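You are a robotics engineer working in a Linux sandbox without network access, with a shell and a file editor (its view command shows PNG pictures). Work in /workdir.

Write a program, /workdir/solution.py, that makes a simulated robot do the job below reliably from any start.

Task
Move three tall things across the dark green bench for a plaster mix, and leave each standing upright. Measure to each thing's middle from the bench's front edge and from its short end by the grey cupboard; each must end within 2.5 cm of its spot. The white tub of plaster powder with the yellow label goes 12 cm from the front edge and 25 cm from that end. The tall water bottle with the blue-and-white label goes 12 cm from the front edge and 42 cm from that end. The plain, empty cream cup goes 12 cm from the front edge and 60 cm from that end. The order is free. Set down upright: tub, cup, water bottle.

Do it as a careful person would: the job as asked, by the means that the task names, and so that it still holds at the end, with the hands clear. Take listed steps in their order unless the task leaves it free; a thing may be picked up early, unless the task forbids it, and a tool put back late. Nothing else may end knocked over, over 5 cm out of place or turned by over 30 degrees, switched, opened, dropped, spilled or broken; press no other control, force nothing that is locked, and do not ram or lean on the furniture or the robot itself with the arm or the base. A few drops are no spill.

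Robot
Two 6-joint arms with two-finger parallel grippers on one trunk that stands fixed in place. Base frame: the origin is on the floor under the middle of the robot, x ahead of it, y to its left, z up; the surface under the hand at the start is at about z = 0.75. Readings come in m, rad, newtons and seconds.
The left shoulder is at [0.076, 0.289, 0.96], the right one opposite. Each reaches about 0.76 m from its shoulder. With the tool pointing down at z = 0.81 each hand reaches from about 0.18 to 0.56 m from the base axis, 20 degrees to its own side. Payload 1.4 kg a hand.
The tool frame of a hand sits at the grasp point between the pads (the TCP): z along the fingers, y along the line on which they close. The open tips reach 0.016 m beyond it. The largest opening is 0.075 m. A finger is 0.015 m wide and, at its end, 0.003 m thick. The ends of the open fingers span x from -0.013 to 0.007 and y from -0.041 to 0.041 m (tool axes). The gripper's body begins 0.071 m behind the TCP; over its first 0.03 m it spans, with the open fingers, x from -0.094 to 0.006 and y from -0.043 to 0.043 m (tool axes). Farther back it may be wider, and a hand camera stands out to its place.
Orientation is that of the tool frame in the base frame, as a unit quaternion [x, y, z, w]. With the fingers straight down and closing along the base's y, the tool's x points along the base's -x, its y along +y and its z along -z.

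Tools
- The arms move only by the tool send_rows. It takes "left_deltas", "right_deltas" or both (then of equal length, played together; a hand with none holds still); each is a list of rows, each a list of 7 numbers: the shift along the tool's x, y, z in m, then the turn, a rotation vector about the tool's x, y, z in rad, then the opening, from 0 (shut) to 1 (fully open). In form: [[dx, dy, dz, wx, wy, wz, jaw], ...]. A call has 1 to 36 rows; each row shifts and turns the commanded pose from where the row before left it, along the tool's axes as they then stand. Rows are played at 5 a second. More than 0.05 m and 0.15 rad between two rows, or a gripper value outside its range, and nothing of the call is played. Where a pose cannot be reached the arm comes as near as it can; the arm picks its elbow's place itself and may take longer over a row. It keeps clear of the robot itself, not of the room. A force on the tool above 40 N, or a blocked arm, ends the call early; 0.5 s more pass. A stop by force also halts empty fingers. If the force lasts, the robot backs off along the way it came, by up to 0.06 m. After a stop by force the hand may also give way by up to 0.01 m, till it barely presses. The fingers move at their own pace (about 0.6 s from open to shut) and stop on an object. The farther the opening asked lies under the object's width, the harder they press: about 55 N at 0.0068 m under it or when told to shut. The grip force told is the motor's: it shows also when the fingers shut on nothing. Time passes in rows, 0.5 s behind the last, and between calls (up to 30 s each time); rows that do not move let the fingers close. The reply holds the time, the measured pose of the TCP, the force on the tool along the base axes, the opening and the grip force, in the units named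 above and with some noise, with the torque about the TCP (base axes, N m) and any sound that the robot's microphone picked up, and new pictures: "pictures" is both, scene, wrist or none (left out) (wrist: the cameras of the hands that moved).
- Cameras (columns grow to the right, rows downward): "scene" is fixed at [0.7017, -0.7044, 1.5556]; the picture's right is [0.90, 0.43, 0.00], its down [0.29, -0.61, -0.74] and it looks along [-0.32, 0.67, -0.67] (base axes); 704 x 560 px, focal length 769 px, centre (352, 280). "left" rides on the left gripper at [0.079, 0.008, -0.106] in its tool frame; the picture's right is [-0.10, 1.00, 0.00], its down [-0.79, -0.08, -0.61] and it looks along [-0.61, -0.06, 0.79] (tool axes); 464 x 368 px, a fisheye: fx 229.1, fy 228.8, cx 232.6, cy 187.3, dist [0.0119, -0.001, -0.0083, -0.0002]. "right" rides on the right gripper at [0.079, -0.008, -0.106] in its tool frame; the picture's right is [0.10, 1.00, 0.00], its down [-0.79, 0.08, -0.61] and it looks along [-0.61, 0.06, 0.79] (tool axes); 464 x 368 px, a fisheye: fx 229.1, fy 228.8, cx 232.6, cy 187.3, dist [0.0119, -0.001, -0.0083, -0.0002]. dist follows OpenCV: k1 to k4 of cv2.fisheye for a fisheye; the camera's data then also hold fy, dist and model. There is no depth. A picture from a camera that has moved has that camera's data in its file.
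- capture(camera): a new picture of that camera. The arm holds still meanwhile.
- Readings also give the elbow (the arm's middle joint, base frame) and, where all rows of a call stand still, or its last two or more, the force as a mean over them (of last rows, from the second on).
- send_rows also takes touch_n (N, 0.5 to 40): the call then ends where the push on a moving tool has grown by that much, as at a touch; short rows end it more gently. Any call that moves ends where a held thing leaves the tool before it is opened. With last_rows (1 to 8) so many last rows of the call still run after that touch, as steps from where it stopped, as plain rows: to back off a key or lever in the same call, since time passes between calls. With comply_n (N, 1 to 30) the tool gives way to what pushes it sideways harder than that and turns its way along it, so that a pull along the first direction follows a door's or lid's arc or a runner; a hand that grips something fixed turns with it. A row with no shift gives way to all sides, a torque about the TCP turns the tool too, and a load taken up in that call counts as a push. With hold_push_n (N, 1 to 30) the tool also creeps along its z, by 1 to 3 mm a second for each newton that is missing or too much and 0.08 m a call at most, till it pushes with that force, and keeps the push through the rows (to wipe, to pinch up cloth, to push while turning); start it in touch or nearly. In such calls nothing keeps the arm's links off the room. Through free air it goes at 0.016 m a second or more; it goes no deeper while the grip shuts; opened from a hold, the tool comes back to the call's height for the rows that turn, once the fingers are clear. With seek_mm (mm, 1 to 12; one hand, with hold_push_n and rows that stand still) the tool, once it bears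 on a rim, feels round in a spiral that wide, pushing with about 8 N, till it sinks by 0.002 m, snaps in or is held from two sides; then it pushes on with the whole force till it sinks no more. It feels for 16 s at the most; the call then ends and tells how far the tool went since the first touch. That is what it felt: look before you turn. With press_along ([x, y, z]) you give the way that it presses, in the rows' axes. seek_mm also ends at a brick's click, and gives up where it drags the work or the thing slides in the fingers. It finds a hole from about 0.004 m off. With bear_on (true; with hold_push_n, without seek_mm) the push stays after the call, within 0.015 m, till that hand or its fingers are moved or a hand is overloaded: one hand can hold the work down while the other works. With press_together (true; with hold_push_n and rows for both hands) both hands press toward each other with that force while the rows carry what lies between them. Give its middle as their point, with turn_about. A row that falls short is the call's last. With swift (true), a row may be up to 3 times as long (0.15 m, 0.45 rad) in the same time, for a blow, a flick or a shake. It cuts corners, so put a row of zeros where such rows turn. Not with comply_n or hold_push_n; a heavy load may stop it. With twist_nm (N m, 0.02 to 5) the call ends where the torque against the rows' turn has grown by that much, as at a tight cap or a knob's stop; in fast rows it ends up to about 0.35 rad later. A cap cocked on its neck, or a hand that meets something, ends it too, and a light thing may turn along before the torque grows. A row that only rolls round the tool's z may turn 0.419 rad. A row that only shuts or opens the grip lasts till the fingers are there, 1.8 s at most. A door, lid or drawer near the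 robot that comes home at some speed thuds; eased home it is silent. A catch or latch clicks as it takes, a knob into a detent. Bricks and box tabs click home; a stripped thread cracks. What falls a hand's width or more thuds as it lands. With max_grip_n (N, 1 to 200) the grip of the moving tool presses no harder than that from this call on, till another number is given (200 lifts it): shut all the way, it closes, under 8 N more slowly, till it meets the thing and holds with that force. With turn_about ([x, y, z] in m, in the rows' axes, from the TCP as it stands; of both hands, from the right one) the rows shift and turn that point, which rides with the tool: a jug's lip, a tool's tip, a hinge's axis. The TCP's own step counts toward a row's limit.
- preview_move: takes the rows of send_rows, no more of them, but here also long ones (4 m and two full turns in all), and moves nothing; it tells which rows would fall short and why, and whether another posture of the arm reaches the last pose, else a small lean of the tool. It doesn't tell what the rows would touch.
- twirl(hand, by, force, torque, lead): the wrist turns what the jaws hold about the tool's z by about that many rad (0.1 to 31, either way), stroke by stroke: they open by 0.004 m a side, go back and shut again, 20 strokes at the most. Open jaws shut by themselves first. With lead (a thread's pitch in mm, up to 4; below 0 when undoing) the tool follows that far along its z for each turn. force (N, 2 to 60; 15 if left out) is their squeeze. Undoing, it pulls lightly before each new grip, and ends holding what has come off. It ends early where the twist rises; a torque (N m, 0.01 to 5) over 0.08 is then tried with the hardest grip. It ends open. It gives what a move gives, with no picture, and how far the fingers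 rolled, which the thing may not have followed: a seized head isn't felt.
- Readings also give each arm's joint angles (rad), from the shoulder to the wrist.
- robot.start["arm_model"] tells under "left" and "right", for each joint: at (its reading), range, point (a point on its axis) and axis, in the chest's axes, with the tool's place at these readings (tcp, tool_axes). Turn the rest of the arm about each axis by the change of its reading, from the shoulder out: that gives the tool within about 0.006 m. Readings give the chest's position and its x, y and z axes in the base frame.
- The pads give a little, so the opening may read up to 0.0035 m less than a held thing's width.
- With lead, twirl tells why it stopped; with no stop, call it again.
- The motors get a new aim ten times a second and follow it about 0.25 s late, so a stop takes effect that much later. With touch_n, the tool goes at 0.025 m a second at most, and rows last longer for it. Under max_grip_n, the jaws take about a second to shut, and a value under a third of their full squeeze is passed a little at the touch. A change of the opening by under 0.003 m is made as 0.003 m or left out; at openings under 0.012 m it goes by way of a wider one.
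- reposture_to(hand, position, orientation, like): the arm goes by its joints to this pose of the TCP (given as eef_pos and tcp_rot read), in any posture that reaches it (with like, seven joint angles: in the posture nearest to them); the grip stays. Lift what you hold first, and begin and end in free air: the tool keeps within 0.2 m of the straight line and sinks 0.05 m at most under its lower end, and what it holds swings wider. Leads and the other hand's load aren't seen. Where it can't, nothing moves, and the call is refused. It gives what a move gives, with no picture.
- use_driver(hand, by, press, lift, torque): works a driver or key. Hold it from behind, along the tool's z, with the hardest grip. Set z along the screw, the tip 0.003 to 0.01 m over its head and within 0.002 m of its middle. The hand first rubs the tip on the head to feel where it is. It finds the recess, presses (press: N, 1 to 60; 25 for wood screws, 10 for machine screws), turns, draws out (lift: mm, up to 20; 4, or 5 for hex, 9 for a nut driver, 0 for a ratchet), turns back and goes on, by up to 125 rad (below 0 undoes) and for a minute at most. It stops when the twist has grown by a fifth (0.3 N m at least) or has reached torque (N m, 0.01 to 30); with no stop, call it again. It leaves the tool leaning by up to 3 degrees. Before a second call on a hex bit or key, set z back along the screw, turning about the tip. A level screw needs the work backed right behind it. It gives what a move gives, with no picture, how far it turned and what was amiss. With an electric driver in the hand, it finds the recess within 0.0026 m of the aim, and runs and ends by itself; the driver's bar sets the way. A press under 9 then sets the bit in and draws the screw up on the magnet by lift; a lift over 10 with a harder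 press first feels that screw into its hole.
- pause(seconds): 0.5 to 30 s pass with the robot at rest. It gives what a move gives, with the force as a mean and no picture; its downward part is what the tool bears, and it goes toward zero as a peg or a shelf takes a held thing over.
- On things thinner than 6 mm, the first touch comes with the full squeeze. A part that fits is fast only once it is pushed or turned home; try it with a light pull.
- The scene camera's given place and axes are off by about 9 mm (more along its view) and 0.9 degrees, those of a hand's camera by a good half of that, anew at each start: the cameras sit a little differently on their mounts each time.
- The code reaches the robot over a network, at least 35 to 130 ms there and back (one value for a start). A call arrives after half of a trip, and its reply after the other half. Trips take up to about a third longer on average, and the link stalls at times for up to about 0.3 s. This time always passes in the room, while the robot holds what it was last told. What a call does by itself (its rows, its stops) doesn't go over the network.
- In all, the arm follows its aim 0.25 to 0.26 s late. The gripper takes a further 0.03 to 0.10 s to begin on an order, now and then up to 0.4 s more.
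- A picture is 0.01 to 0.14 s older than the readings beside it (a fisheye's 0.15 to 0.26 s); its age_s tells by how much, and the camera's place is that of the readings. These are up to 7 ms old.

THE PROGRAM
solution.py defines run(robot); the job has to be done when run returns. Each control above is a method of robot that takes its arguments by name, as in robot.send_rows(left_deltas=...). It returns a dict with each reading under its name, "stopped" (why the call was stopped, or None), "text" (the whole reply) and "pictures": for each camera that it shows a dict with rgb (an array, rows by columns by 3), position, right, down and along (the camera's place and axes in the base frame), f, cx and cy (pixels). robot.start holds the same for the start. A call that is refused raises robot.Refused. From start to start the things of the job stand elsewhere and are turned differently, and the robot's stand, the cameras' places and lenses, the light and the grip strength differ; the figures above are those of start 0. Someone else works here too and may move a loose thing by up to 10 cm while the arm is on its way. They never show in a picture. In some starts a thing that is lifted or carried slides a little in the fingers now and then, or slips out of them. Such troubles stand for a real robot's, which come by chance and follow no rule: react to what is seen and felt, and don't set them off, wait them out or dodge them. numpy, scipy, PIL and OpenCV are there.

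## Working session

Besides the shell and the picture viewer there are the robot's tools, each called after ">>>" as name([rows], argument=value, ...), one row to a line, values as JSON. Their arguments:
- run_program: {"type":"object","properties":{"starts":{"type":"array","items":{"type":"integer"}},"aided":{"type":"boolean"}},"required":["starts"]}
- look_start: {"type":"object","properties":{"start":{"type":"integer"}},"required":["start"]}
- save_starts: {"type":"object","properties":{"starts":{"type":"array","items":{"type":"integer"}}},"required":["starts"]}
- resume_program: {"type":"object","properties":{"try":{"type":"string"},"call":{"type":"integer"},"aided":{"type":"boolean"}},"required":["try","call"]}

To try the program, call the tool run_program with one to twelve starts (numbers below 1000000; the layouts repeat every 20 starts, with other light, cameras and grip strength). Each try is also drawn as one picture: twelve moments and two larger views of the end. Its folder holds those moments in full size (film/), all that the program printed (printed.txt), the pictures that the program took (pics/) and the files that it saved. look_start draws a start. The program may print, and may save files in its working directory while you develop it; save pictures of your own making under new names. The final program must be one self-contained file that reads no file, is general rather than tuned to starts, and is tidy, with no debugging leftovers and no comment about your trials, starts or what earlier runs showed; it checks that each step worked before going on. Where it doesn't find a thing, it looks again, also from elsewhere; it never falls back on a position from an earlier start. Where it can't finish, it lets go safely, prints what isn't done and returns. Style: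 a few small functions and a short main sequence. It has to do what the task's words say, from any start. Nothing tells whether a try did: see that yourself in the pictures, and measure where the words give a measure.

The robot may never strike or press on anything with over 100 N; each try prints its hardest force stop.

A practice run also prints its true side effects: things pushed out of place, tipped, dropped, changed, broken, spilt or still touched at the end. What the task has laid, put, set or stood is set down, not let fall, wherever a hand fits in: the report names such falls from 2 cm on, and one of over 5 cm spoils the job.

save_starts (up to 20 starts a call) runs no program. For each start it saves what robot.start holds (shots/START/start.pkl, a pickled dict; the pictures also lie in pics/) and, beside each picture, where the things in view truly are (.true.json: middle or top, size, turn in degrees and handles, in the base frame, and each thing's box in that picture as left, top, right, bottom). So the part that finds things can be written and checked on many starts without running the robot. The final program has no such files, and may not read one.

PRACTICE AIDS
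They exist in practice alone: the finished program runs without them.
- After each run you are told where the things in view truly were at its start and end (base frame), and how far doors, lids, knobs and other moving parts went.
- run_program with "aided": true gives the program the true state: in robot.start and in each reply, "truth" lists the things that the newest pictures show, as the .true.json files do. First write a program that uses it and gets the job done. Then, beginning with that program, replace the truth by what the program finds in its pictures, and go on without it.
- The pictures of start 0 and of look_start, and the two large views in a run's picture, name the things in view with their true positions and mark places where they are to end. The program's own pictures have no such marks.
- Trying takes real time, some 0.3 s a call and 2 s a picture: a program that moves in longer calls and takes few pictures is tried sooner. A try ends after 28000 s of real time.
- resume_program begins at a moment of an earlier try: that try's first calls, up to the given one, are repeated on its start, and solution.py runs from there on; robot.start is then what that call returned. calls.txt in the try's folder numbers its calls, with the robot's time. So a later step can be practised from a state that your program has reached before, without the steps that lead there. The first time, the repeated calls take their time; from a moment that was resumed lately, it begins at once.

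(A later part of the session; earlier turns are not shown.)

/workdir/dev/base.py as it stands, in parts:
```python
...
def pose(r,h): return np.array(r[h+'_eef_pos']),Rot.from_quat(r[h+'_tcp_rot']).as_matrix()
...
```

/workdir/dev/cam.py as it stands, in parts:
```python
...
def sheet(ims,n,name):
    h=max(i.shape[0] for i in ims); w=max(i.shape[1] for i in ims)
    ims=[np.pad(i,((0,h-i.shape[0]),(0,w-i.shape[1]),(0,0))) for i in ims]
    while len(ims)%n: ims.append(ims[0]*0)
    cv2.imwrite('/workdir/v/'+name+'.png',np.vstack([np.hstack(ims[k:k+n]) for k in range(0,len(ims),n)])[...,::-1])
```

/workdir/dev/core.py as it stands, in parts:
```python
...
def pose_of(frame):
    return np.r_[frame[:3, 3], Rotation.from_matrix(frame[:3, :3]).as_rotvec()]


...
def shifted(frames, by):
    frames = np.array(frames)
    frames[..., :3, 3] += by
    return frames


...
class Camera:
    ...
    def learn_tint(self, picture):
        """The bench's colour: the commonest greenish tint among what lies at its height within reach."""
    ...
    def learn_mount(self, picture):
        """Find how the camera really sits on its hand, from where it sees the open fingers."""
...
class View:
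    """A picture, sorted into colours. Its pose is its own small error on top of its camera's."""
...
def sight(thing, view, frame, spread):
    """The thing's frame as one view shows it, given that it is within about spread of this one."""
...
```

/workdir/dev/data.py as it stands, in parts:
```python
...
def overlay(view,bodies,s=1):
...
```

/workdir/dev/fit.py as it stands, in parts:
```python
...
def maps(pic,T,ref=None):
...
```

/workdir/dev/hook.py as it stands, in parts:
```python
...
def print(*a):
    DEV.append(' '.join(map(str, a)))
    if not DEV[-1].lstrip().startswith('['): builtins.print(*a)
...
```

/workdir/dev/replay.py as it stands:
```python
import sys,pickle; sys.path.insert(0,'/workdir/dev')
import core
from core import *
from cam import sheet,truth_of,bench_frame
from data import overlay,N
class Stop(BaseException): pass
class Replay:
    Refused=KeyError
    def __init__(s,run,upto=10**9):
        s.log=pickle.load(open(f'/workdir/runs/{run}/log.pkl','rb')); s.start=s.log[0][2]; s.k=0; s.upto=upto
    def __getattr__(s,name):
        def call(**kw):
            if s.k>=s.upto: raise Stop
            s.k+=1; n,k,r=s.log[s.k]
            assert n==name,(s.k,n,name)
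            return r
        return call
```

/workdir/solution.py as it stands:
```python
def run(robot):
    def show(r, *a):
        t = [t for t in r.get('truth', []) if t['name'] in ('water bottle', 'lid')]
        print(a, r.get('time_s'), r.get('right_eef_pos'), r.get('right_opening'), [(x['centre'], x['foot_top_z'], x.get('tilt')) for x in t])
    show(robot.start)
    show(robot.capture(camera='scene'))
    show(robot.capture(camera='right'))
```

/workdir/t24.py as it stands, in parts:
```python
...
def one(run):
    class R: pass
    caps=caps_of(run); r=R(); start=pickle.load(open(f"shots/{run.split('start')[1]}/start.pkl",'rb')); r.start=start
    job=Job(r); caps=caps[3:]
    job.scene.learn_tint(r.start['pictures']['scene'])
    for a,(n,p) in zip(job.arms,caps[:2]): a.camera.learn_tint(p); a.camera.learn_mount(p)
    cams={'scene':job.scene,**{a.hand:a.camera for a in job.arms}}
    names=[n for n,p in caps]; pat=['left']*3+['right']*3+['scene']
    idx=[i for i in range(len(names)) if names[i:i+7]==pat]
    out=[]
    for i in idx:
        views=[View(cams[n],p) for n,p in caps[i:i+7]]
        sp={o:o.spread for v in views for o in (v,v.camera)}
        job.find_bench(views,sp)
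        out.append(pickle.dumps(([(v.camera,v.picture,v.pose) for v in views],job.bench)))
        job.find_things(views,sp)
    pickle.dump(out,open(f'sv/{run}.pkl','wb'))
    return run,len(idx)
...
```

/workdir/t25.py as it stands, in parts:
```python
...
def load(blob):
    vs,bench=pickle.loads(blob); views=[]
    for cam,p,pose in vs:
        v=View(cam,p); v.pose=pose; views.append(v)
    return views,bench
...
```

View /workdir/v/a.png

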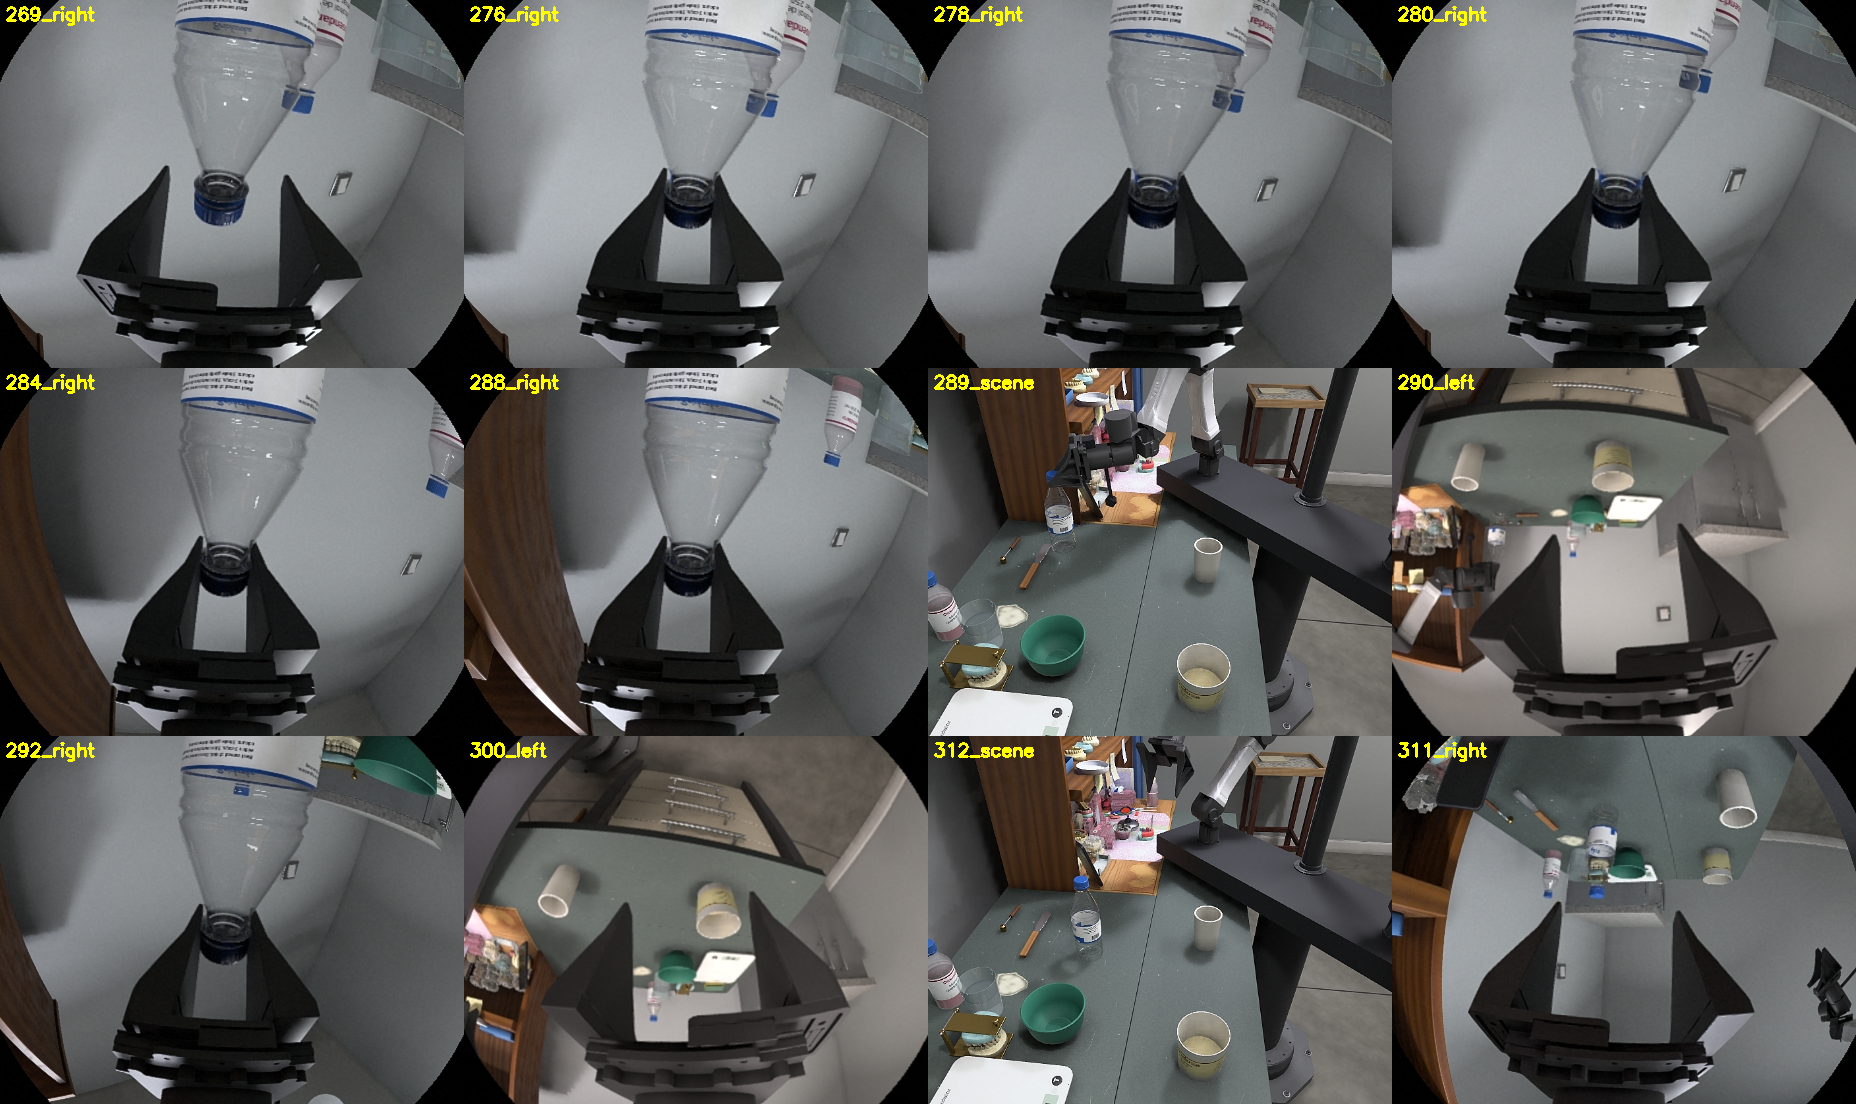

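>>> save_starts(starts=[54,33])

```text
shots/54: start.pkl, pics/000_scene.true.json, pics/000_right.true.json, pics/000_left.true.json
shots/33: start.pkl, pics/000_scene.true.json, pics/000_right.true.json, pics/000_left.true.json
```

```bash
cd /workdir && cat > t30.py <<'E'
import sys,json; sys.path.insert(0,'dev')
from t24 import *
run=sys.argv[1]; hand=sys.argv[2]
class R: pass
r=R(); r.start=pickle.load(open(f"shots/{run.split('start')[1]}/start.pkl",'rb')); job=Job(r)
def pic(n):
    p=json.load(open(f'runs/{run}/pics/{n}_{hand}.json')); p['rgb']=np.array(Image.open(f'runs/{run}/pics/{n}_{hand}.png').convert('RGB')); return p
arm=job.arms[hand=='right']; p=pic('002' if hand=='left' else '004'); arm.camera.learn_tint(p); arm.camera.learn_mount(p)
t=job.things[1]; ims=[];ims2=[]
_a=core.align
def al(*a): s=_a(*a); print('  support',list(s.values()),a[1][0].pose[2].round(4)); return s
core.align=al
for n in sys.argv[3:]:
    v=View(arm.camera,pic(n),0.03)
    f=shifted(np.eye(4),v.carrier[:3,3]-(0,0,0.203)); print(n,f[2,3].round(4))
    try: s=sight(t,v,f,t.play)
    except Mishap as m: print(m); s=f
    v.picture['rgb']=(255*(v.picture['rgb']/255.)**0.5).astype(np.uint8)
    ims.append(overlay(v,[replace(t,pose=pose_of(s))],4)[600:1040,680:1140])
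    b=v.maps['blue']; b=np.dstack([np.where(np.isnan(b),0.5,b),np.nan_to_num(b),np.nan_to_num(b)]); ims2.append(cv2.resize((255*b).astype(np.uint8),None,fx=4,fy=4,interpolation=0)[600:1040,680:1140])
sheet(ims+ims2,len(ims),'a')
E
python3 t30.py 021_start54 right 276 284 288 292
```

```text
276 0.7554
  support [np.int64(7)] 0.7581
284 0.7841
  support [np.int64(9)] 0.7874
288 0.7803
  support [np.int64(9)] 0.7833
292 0.7861
  support [np.int64(2)] 0.7866
the bottle is not where it was
```

View /workdir/v/a.png

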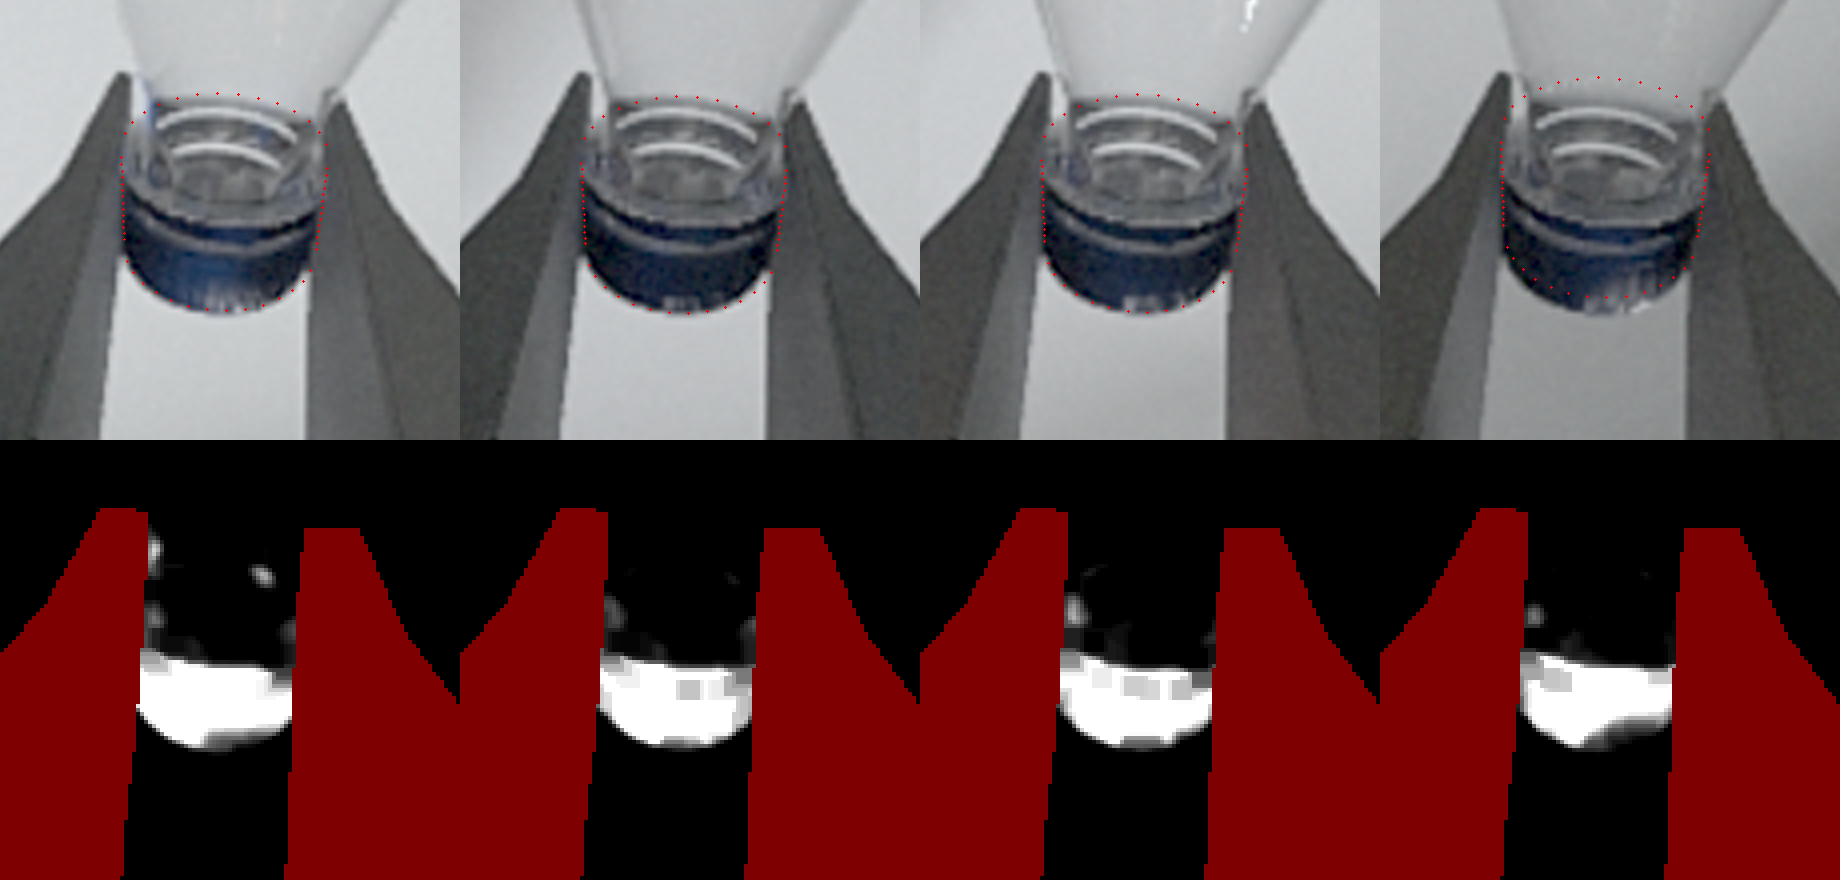

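```bash
cd /workdir && cat build.sh && wc -l dev/*.py && cat dev/p1_head.py dev/p2_geo.py
```

```text
cd /workdir; cat dev/p[1-6]_*.py > dev/core.py; if [ "$1" = final ]; then cp dev/core.py solution.py; else cat dev/core.py dev/hook.py > solution.py; fi
    30 dev/base.py
    43 dev/cam.py
     4 dev/collect.py
   972 dev/core.py
    24 dev/data.py
     3 dev/ed.py
    24 dev/exp1.py
    13 dev/exp2.py
     8 dev/first.py
    94 dev/fit.py
    57 dev/hook.py
    39 dev/loop.py
    64 dev/p1_head.py
   150 dev/p2_geo.py
   265 dev/p3_see.py
    92 dev/p4_arm.py
   177 dev/p5_plan.py
   224 dev/p6_main.py
    24 dev/probe.py
    17 dev/replay.py
    13 dev/weak.py
  2337 total
"""Stand the plaster tub, the water bottle and the cup on their spots along the bench's front edge.

All cameras are aligned with the bench's edges, and the things are found by colour and outline.
Each thing is gripped under the eye of the hand's camera (tub and cup by the rim, the bottle by
its cap), carried just above the bench round whatever is in the way, set down and measured anew.
Lengths are in m and angles in rad; a pose is a shift and a rotation vector, a frame is 4 x 4.
"""
from contextlib import suppress
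from dataclasses import dataclass, field, replace
from functools import cache
from itertools import product

import cv2
import numpy as np
from scipy import ndimage
from scipy.optimize import least_squares
from scipy.sparse import csr_matrix
from scipy.sparse.csgraph import dijkstra
from scipy.spatial.transform import Rotation

# The bench's own axes: x from the cupboard end along the front edge, y from that edge to the back.
BENCH_Z = 0.75
BENCH_SIZE = np.array([1.48, 0.73])
SEAM = 0.27                     # the joint in the bench top
BOARD = np.array([0.8, SEAM])   # the near corner of the flat board before the shelf unit
SHELF = np.array([0.78, 0.41])  # the near corner of the shelf unit
CLUTTER_TOP = BENCH_Z + 0.1     # bowl, scale and the like stay under this
TRAVEL_Z = BENCH_Z + 0.25       # a hand that keeps above this clears the bottle

CLOSE_ENOUGH = 0.016            # leaves room for measuring error within the 0.025 allowed
HOVER = 0.07                    # height over the grip from which the hand takes aim
REACH = 0.79                    # nothing farther than this from an arm's base can be gripped
MAX_MOVES = 16

CELL = 0.01
GRID = np.stack(np.meshgrid(np.arange(0.1, 1.0, CELL), np.arange(-0.6, 0.6, CELL), indexing="ij"), -1)
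CELLS = GRID.reshape(-1, 2)

SIDES = {"left": 1, "right": -1}
# Where the hands look over the bench from (x, y, z, heading and tilt in degrees). They wait at "rest".
LOOKOUTS = {
    "near": {"left": (0.30, 0.30, 1.04, -25, 14), "right": (0.29, -0.22, 1.04, 30, 14)},
    "across": {"left": (0.30, 0.10, 1.05, -65, 14), "right": (0.30, -0.05, 1.05, 65, 14)},
    "far": {"left": (0.42, 0.18, 1.08, -30, 35), "right": (0.38, -0.15, 1.08, 5, 35)},
    "rest": {"left": (0.30, 0.40, 1.07, -28, 42), "right": (0.26, -0.29, 1.07, 25, 42)},
}
QUICK_LOOK, THOROUGH_LOOK = ("near", "far", "rest"), ("near", "across", "far", "rest")
# The hand and wrist as balls (x, y, z, radius) in the tool's axes.
HAND_BALLS = np.array([
    [-0.003, 0.025, 0.003, 0.014], [-0.003, -0.025, 0.003, 0.014],
    [-0.015, 0.03, -0.035, 0.026], [-0.015, -0.03, -0.035, 0.026],
    [-0.02, 0.04, -0.075, 0.032], [-0.02, -0.04, -0.075, 0.032],
    [-0.07, 0.035, -0.075, 0.032], [-0.07, -0.035, -0.075, 0.032],
    [0.082, 0, -0.11, 0.022], [0.04, 0, -0.12, 0.02],
    [-0.044, 0, -0.14, 0.04], [-0.11, 0, -0.166, 0.05], [-0.044, 0, -0.24, 0.05]])
# The two sides of an open finger as the hand's camera sees them, in the tool's axes.
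FINGER_OUTER = np.array([[6, 40.5, 11.4], [6, 44.9, -12.2], [6, 52.2, -29.9], [6, 57.6, -42.8]]) / 1000
FINGER_INNER = np.array([[1.2, 37.5, 17.6], [-10.7, 37.5, 10.7], [-21.8, 37.5, -4.1], [-30.9, 37.5, -18.4]]) / 1000


class Mishap(Exception):
    """A step did not work out."""


# ---------------------------------------------------------------- geometry

def frame_of(pose):
    frame = np.eye(4)
    frame[:3, :3], frame[:3, 3] = cv2.Rodrigues(np.array(pose[3:], float))[0], pose[:3]
    return frame


def pose_of(frame):
    return np.r_[frame[:3, 3], Rotation.from_matrix(frame[:3, :3]).as_rotvec()]


def placed(frame, points):
    return points @ frame[:3, :3].T + frame[:3, 3]


def shifted(frames, by):
    frames = np.array(frames)
    frames[..., :3, 3] += by
    return frames


def at_height(xy, z):
    return np.concatenate([xy, np.full(xy.shape[:-1] + (1,), z)], -1)


def tool_frames(positions, headings, tilt, lean=0.0):
    """Tool frames with the fingers raised by tilt from straight down, towards each heading."""
    angles = np.stack(np.broadcast_arrays(headings, lean, np.pi - tilt), -1)
    frames = np.tile(np.eye(4), angles.shape[:-1] + (1, 1))
    frames[..., :3, :3] = Rotation.from_euler("ZXY", angles).as_matrix()
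    frames[..., :3, 3] = positions
    return frames


def ramp(values, zero, one):
    return np.clip((values - zero) / (one - zero), 0, 1)


def cell_at(xy):
    index = np.rint((xy - CELLS[0]) / CELL).astype(int)
    return np.ravel_multi_index((index[..., 0], index[..., 1]), GRID.shape[:2], mode="clip")


# ---------------------------------------------------------------- bodies and their outlines
# An outline holds three rows of points: on it, a little further along it, and a little inside it.

def straight_outline(start, end, inward, count):
    points = np.linspace(start, end, count)
    return np.array([points, points + 0.001 * np.subtract(end, start), points + 0.001 * np.array(inward)])


@dataclass(eq=False)
class Bench:
    pose: np.ndarray

    def outlines(self, _eye):
        yield "top", straight_outline((0.02, 0, 0), (1.2, 0, 0), (0, 1, 0), 70)
        yield "top", straight_outline((0, 0.02, 0), (0, 0.7, 0), (1, 0, 0), 50)
        yield "top", straight_outline((0.02, BENCH_SIZE[1], 0), (0.7, BENCH_SIZE[1], 0), (0, -1, 0), 30)
        yield "line", straight_outline((0.02, SEAM, 0), (0.75, SEAM, 0), (0, 1, 0), 40)

    def measure(self, xy):
        """Distances from the cupboard end and from the front edge."""
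        return (xy - self.pose[:2]) @ frame_of(self.pose)[:2, :2]

    def point(self, measures):
        return self.pose[:2] + frame_of(self.pose)[:2, :2] @ measures

    def inside(self, xy):
        """How far within the bench's edges."""
        measures = self.measure(xy)
        return np.minimum(measures, BENCH_SIZE - measures).min(-1)

    def away_from(self, corner, xy):
        """How far from what fills the bench behind and beyond this corner."""
        return np.linalg.norm(np.maximum(corner - self.measure(xy), 0), axis=-1)


@dataclass(eq=False)
class Fingers:
    pose: np.ndarray

    def outlines(self, _eye):
        sides = ((FINGER_OUTER, -1), (FINGER_INNER, 1))
        for sign, (corners, inward) in product((1, -1), sides):
            corners = corners * (1, sign, 1)
            pieces = [straight_outline(a, b, (0, sign * inward, 0), 6) for a, b in zip(corners, corners[1:])]
            yield "shade", np.concatenate(pieces, 1)


@dataclass(eq=False)
class Thing:
    name: str
    spot: tuple         # from the cupboard end, from the front edge
    radius: float
    height: float
    colour: str         # of the part whose outline is traced
    part: tuple         # that part: its lower and upper height, and its radius at each
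    marks: tuple        # rings of colour that tell it: colour, weight, radius, lower and upper height
    grip: tuple         # distance from the axis, height, lean of the wall
    jaw: float          # opening before the grip
    tilts: tuple        # of the fingers, in degrees from straight down
    lift: float         # carrying height
    play: tuple         # how far each part of its pose may change in the fingers
    pose: np.ndarray = field(default_factory=lambda: np.zeros(6))

    def outlines(self, eye):
        low, high, r_low, r_high = self.part

        def wall(angle, share):
            radius = r_low + (r_high - r_low) * share
            return np.c_[radius * np.cos(angle), radius * np.sin(angle), low + (high - low) * share]

        at_eye = r_low + (r_high - r_low) * (eye[2] - low) / (high - low)
        half = np.arccos(np.clip(at_eye / np.hypot(*eye[:2]), -1, 1))
        steps, ones = np.linspace(0.08, 0.92, 14), np.ones(14)
        near, far = half * (2 * steps - 1), half + 2 * (np.pi - half) * steps
        arcs = np.r_[far if eye[2] > high else near, near if eye[2] > low else far]
        angle = np.arctan2(eye[1], eye[0]) + np.r_[arcs, half * ones, -half * ones]
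        share, on_arc = np.r_[ones, 0 * ones, steps, steps], np.arange(56) < 28
        points = wall(angle, share)
        along = wall(angle + 0.02 * on_arc, share + 0.02 * ~on_arc)
        yield self.colour, np.array([points, along, points + 0.02 * ((0, 0, (low + high) / 2) - points)])


def things_of_the_job():
    return [
        Thing("tub", spot=(0.25, 0.12), radius=0.046, height=0.09,
              colour="pale", part=(0, 0.09, 0.040, 0.0458),
              marks=(("pale", 1, 0.034, 0.01, 0.085), ("bench", -2, 0.034, 0.01, 0.085),
                     ("yellow", 1.5, 0.03, 0.01, 0.05), ("bench", 0.6, 0.07, 0, 0.09)),
              grip=(0.042, 0.073, 0.064), jaw=0.6, tilts=(20, 30, 40, 50, 58), lift=0.022,
              play=(0.01, 0.01, 0.02, 0.1, 0.1, 0)),
        Thing("bottle", spot=(0.42, 0.12), radius=0.033, height=0.216,
              colour="blue", part=(0.1965, 0.215, 0.0151, 0.0151),
              marks=(("blue", 1.2, 0.006, 0.2, 0.212), ("bench", -0.5, 0.02, 0.08, 0.11),
                     ("blue", 1, 0.025, 0.07, 0.12)),
              grip=(0, 0.203, 0), jaw=1.0, tilts=(45, 55, 65, 75, 85), lift=0.025,
              play=(0, 0, 0.012, 0, 0, 0)),
        Thing("cup", spot=(0.60, 0.12), radius=0.034, height=0.095,
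              colour="pale", part=(0, 0.095, 0.0297, 0.033),
              marks=(("pale", 1, 0.022, 0.01, 0.09), ("bench", -2, 0.022, 0.01, 0.09),
                     ("yellow", -1.5, 0.022, 0.01, 0.05), ("bench", 0.8, 0.055, 0, 0.095),
                     ("blue", -1, 0.005, 0.14, 0.165)),
              grip=(0.029, 0.078, 0.035), jaw=0.55, tilts=(20, 30, 40, 50), lift=0.022,
              play=(0.01, 0.01, 0.02, 0.1, 0.1, 0)),
    ]
```

```bash
cd /workdir && cat dev/p3_see.py
```

```text
# ---------------------------------------------------------------- seeing

def camera_frame(picture):
    axes = np.array([picture[key] for key in ("right", "down", "along")]).T
    return frame_of(np.r_[picture["position"], Rotation.from_matrix(axes).as_rotvec()])


def tints(rgb):
    """Red over green, blue over green, and brightness, as logarithms."""
    red, green, blue = np.log(cv2.GaussianBlur(rgb.astype(np.float32), (0, 0), 1) + 4).transpose(2, 0, 1)
    return np.dstack([red - green, blue - green, green])


def colour_maps(rgb, bench_tint):
    """For each colour, how much each pixel has of it (0 to 1), judged against the bench's green."""
    red, blue, light = (tints(rgb) - bench_tint).transpose(2, 0, 1)
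    green = ramp(np.hypot(red, 0.7 * blue), 0.10, 0.03) * (rgb[..., 1] < 230)
    lit = ramp(light, -0.9, -0.6)
    return {
        "bench": green * ramp(light, -1.4, -1.0),
        "top": green * lit,
        "pale": ramp(red, 0.02, 0.11) * ramp(red, 0.45, 0.3) * lit,
        "yellow": ramp(blue, -0.1, -0.22) * ramp(red, 0.02, 0.1) * ramp(red, 0.35, 0.25) * lit,
        "blue": cv2.morphologyEx(ramp(blue, 0.1, 0.4), cv2.MORPH_CLOSE, np.ones((5, 5))),
        "shade": -1.5 * light,
        "rgb": cv2.GaussianBlur(rgb.astype(np.float32), (0, 0), 0.7),
    }


def pixels_of(picture, points):
    """Where points, given in the camera's axes, lie in the picture."""
    aside = np.hypot(points[..., 0], points[..., 1]) + 1e-12
    angle = np.arctan2(aside, points[..., 2])
    seen = np.minimum(angle, 1.3)
    if "dist" in picture:
        radius = seen * np.polyval([*picture["dist"][::-1], 1], seen ** 2)
    else:
        radius = np.tan(seen)
    focal = np.array([picture["f"], picture.get("fy", picture["f"])])
    return (picture["cx"], picture["cy"]) + focal * points[..., :2] * ((radius + angle - seen) / aside)[..., None]


def sample(image, pixels):
    """The image's values at rows of pixels; NaN outside it."""
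    return cv2.remap(image.astype(np.float32, copy=False), pixels.astype(np.float32), None, cv2.INTER_LINEAR,
                     borderMode=cv2.BORDER_CONSTANT, borderValue=(np.nan,) * 4)


class Camera:
    """A camera on a carrier (a tool, or the room). Its pose is the error in the carrier's told place."""

    def __init__(self, name, picture, carrier=None):
        self.name, self.pose, self.tint = name, np.zeros(6), None
        self.on_hand = carrier is not None
        self.told_mount = np.linalg.inv(carrier) @ camera_frame(picture) if self.on_hand else np.eye(4)
        self.mount = self.told_mount
        self.spread = np.repeat((0.005, 0.04) if self.on_hand else (0.007, 0.011), 3)

    def learn_tint(self, picture):
        """The bench's colour: the commonest greenish tint among what lies at its height within reach."""
        points = placed(np.linalg.inv(camera_frame(picture)), at_height(GRID[15:60, 25:95], BENCH_Z))
        seen = sample(tints(picture["rgb"]), pixels_of(picture, points)).reshape(-1, 3)
        seen = seen[(seen[:, 0] > -0.35) & (seen[:, 2] > np.log(45))]
        if len(seen) < 50:
            raise Mishap(f"the {self.name} camera does not see the bench")
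        self.tint = np.median(seen[seen[:, 0] <= np.quantile(seen[:, 0], 0.4)], 0)
        for _ in range(3):
            self.tint = np.median(seen[np.hypot(*(seen - self.tint).T[:2]) < 0.05], 0)

    def learn_mount(self, picture):
        """Find how the camera really sits on its hand, from where it sees the open fingers."""
        view = View(self, picture, masked=False)
        view.carrier, self.pose = np.eye(4), np.zeros(6)
        support = align([view], [Fingers(np.zeros(6))], {view: np.repeat((0.005, 0.005), 3)}, (24, 14, 8, 4, 3))
        if min(support.values()) < 6:
            raise Mishap(f"the {self.name} camera does not make out its fingers")
        self.mount = view.frame()

    def blind(self, picture, opening):
        """The pixels that the lens's rim and the camera's own hand take up."""
        rows, columns = np.indices(picture["rgb"].shape[:2])
        blind = (np.hypot(columns - picture["cx"], rows - picture["cy"]) > 1.08 * picture["f"]).astype(np.uint8)
        finger = np.vstack([FINGER_INNER, (-0.06, 0.0375, -0.06), (0.006, 0.07, -0.06), FINGER_OUTER[::-1]])
        finger[:, 1] -= (0.075 - opening) / 2
        palm = [(-0.05, y, -0.055) for y in np.linspace(-0.08, 0.08, 5)]
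        body = np.array(palm + [(0, 0.07, -0.17), (0, -0.07, -0.17)])
        for part in (finger, finger * (1, -1, 1), body):
            corners = pixels_of(picture, placed(np.linalg.inv(self.mount), part))
            cv2.fillPoly(blind, [np.rint(corners).astype(np.int32)], 1)
        return cv2.dilate(blind, np.ones((7, 7))) > 0


class View:
    """A picture, sorted into colours. Its pose is its own small error on top of its camera's."""

    def __init__(self, camera, picture, opening=0.075, masked=True):
        self.camera, self.picture, self.pose = camera, picture, np.zeros(6)
        self.carrier = camera_frame(picture) @ np.linalg.inv(camera.told_mount)
        self.spread = np.repeat((0.003, 0.015), 3) * camera.on_hand
        self.maps = colour_maps(picture["rgb"], camera.tint)
        if camera.on_hand and masked:
            blind = camera.blind(picture, opening)
            for image in self.maps.values():
                image[blind] = np.nan

    def frame(self):
        return self.carrier @ frame_of(self.camera.pose + self.pose) @ self.camera.mount

    def project(self, points, frame=np.eye(4)):
        return pixels_of(self.picture, placed(np.linalg.inv(self.frame()) @ frame, points))

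    def colour_at(self, colour, points):
        return sample(self.maps[colour], self.project(points))

    def trace(self, colour, outline, frame, reach):
        """Seek the outline within reach pixels across it: its points, where they show, and its normals."""
        pixels, along, inward = self.project(outline, frame)
        normals = (along - pixels)[:, ::-1] * (1, -1)
        normals /= np.linalg.norm(normals, axis=1, keepdims=True) + 1e-12
        normals *= -np.sign(np.sum((inward - pixels) * normals, 1))[:, None]
        offsets = np.arange(-reach - 3, reach + 3.1, 0.5)
        across = pixels[:, None] + offsets[:, None] * normals[:, None]
        rgb, offsets = sample(self.maps["rgb"], across), offsets[6:-6]
        if colour == "line":
            light, bench = np.log(rgb[..., 1] + 1), sample(self.maps["bench"], across)
            dip = 12 * (np.minimum(light[:, :-12], light[:, 12:]) - light[:, 6:-6])
            step, sharpness = np.minimum(dip, 1.5) * np.minimum(bench[:, :-12], bench[:, 12:]), np.maximum(dip, 0)
        else:
            amount = sample(self.maps[colour], across)
            step, sharpness = amount[:, :-12] - amount[:, 12:], np.linalg.norm(rgb[:, 7:-5] - rgb[:, 5:-7], axis=2)
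        step = np.nan_to_num(step)
        best = np.argmax(cv2.blur(step, (7, 1)) - 0.1 * (offsets / reach) ** 2, 1)
        found = step[np.arange(len(best)), best] > 0.35
        weights = (abs(offsets - offsets[best, None]) <= 2.5) * np.nan_to_num(sharpness) ** 4 + 1e-12
        edge = pixels + normals * (weights @ offsets / weights.sum(1))[:, None]
        return outline[0, found], edge[found], normals[found]


def align(views, bodies, spreads, reaches):
    """Adjust the poses in spreads (owner: how far each part may be off) till the bodies' outlines lie
    on the edges in the views. Returns how many points bear out each (body, number of its outline)."""
    free = {owner: np.flatnonzero(spread) for owner, spread in spreads.items()}
    scale = np.concatenate([np.asarray(spreads[owner])[parts] for owner, parts in free.items()])
    values = np.concatenate([owner.pose[parts] for owner, parts in free.items()])
    expected = np.concatenate([owner.pose[parts] * (owner in bodies) for owner, parts in free.items()])

    def adopt(values):
        for owner, parts in free.items():
            owner.pose[parts], values = values[:len(parts)], values[len(parts):]

    def misses(view, body, points, edge, normals):
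        return np.sum((view.project(points, frame_of(body.pose)) - edge) * normals, 1)

    def strain(values, traces, slack):
        adopt(values)
        miss = np.concatenate([misses(*pair, *found) for pair, found in traces.items()]) / slack
        return np.r_[np.sign(miss) * np.sqrt(np.log1p(miss ** 2)), (values - expected) / scale]

    def trace_all(view, body, reach):
        frame = frame_of(body.pose)
        eye = (np.linalg.inv(frame) @ view.frame())[:3, 3]
        return [view.trace(colour, outline, frame, reach) for colour, outline in body.outlines(eye)]

    for reach in reaches:
        traces = {pair: [np.concatenate(part) for part in zip(*trace_all(*pair, reach))]
                  for pair in product(views, bodies)}
        values = least_squares(strain, values, x_scale=0.01, max_nfev=7, args=(traces, reach / 5)).x
        adopt(values)
    support = {}
    for view, body in product(views, bodies):
        for number, found in enumerate(trace_all(view, body, reaches[-1])):
            support[body, number] = support.get((body, number), 0) + np.sum(abs(misses(view, body, *found)) < 1.2)
    return support


def sight(thing, view, frame, spread):
    """The thing's frame as one view shows it, given that it is within about spread of this one."""
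    (colour, (points, _, inward)), = thing.outlines((np.linalg.inv(frame) @ view.frame())[:3, 3])
    steps = np.array(list(product(np.linspace(-1.6, 1.6, 17), repeat=3)))
    shifts = steps * spread[:3]
    inside, outside = (view.colour_at(colour, placed(frame, points + depth * (inward - points)) + shifts[:, None])
                       for depth in (8, -8))
    contrast = np.nan_to_num(inside - outside).mean(1) - 0.02 * np.sum(steps ** 2, 1)
    seen = replace(thing, pose=pose_of(shifted(frame, shifts[contrast.argmax()])))
    support = align([view], [seen], {seen: spread}, (10, 6, 4))
    astray = np.any(abs(seen.pose[:3] - frame[:3, 3]) > 2 * np.array(spread[:3]) + 0.001)
    if astray or support[seen, 0] <= 3 * np.count_nonzero(spread):
        raise Mishap(f"the {thing.name} is not where it was")
    return frame_of(seen.pose)


def rough_bench(views):
    """The bench-sized rectangle before the robot that takes in the most green and has a green front strip."""
    step, edge = 0.02, -1.8
    plane = np.stack(np.meshgrid(*[np.arange(edge, -edge, step)] * 2), -1)
    seen = np.array([ramp(view.colour_at("bench", at_height(plane, BENCH_Z)), 0.7, 0.95) for view in views])
    near = np.linalg.norm(plane, axis=-1) < 1.2
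    green, other = near * np.nansum(seen, 0), near * np.nansum(1 - seen, 0)
    facing = (plane[..., 0] < -0.1) & (plane[..., 0] > -1.3) & (plane[..., 1] > 0)

    def covered(image, turned, size):
        image = np.nan_to_num(sample(image, (turned - edge) / step))
        return cv2.boxFilter(image, -1, [round(side / step) for side in size], anchor=(0, 0),
                             normalize=False, borderType=cv2.BORDER_CONSTANT)

    fits = []
    for yaw in np.radians(np.arange(-178, 0, 2)):
        turned = plane @ frame_of((0, 0, 0, 0, 0, yaw))[:2, :2].T
        score = facing * (covered(green, turned, BENCH_SIZE) - covered(other, turned, BOARD))
        fits.append((score.max(), *turned.reshape(-1, 2)[score.argmax()], BENCH_Z, 0, 0, yaw))
    return Bench(np.array(max(fits)[1:]))


def likeness(thing, views):
    """For each cell, how much the views look as if the thing stood there."""
    total = 0
    for view in views:
        score = 0
        for colour, weight, radius, low, high in thing.marks:
            angles = 2.4 * np.arange(20)
            ring = np.c_[radius * np.cos(angles), radius * np.sin(angles), np.linspace(low, high, 20)]
            score += weight * np.nan_to_num(view.colour_at(colour, at_height(CELLS, BENCH_Z)[:, None] + ring)).mean(1)
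        score = np.maximum(score, -0.5).reshape(GRID.shape[:2])
        total += score + ndimage.maximum_filter(score, 3)
    return total.ravel() / 2


def likeliest_pose(thing, views, allowed):
    """Of the few places whose colours suit the thing best, the one where its outline shows best too."""
    score, untried, fits = allowed * likeness(thing, views), allowed.copy(), []
    for _ in range(3):
        place = CELLS[np.argmax(score * untried)]
        untried &= np.linalg.norm(CELLS - place, axis=1) > 0.06
        guess = replace(thing, pose=np.r_[place, BENCH_Z, 0, 0, 0])
        support = align(views, [guess], {guess: (0.02, 0.02, 0, 0, 0, 0)}, (10, 6, 4))
        fits.append((score[cell_at(guess.pose[:2])] * support[guess, 0], guess.pose))
    return max(fits, key=lambda fit: fit[0])[1]


def behind(things, view, points):
    """Whether the view's lines of sight through these points meet one of the things."""
    eye, met = view.frame()[:3, 3], np.zeros(points.shape[:-1], bool)
    slope = (points - eye)[..., :2] / (points - eye)[..., 2:]
    for thing in things:
        foot = eye[:2] + slope * (thing.pose[2] - eye[2]) - thing.pose[:2]
        rise = np.clip(-np.sum(foot * slope, -1) / np.sum(slope ** 2, -1), 0, thing.height)
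        met |= np.linalg.norm(foot + slope * rise[..., None], axis=-1) < thing.radius + 0.012
    return met


def bare_cells(views, height=0.0, colour="bench", but_behind=()):
    points = at_height(GRID, BENCH_Z + height)
    return np.any([(view.colour_at(colour, points) > 0.6) & ~behind(but_behind, view, points) for view in views], 0)


def cluttered_cells(views, things):
    """Cells that no view shows as bare, unless one of the job's things accounts for that."""
    clutter = np.zeros(GRID.shape[:2], bool)
    for height in (0, 0.06):
        points = at_height(GRID, BENCH_Z + height)
        covered = [(view.colour_at("bench", points) < 0.4) & ~behind(things, view, points) for view in views]
        clutter |= np.any(covered, 0) & ~bare_cells(views, height)
    return ndimage.binary_opening(clutter, np.ones((2, 2)))
```

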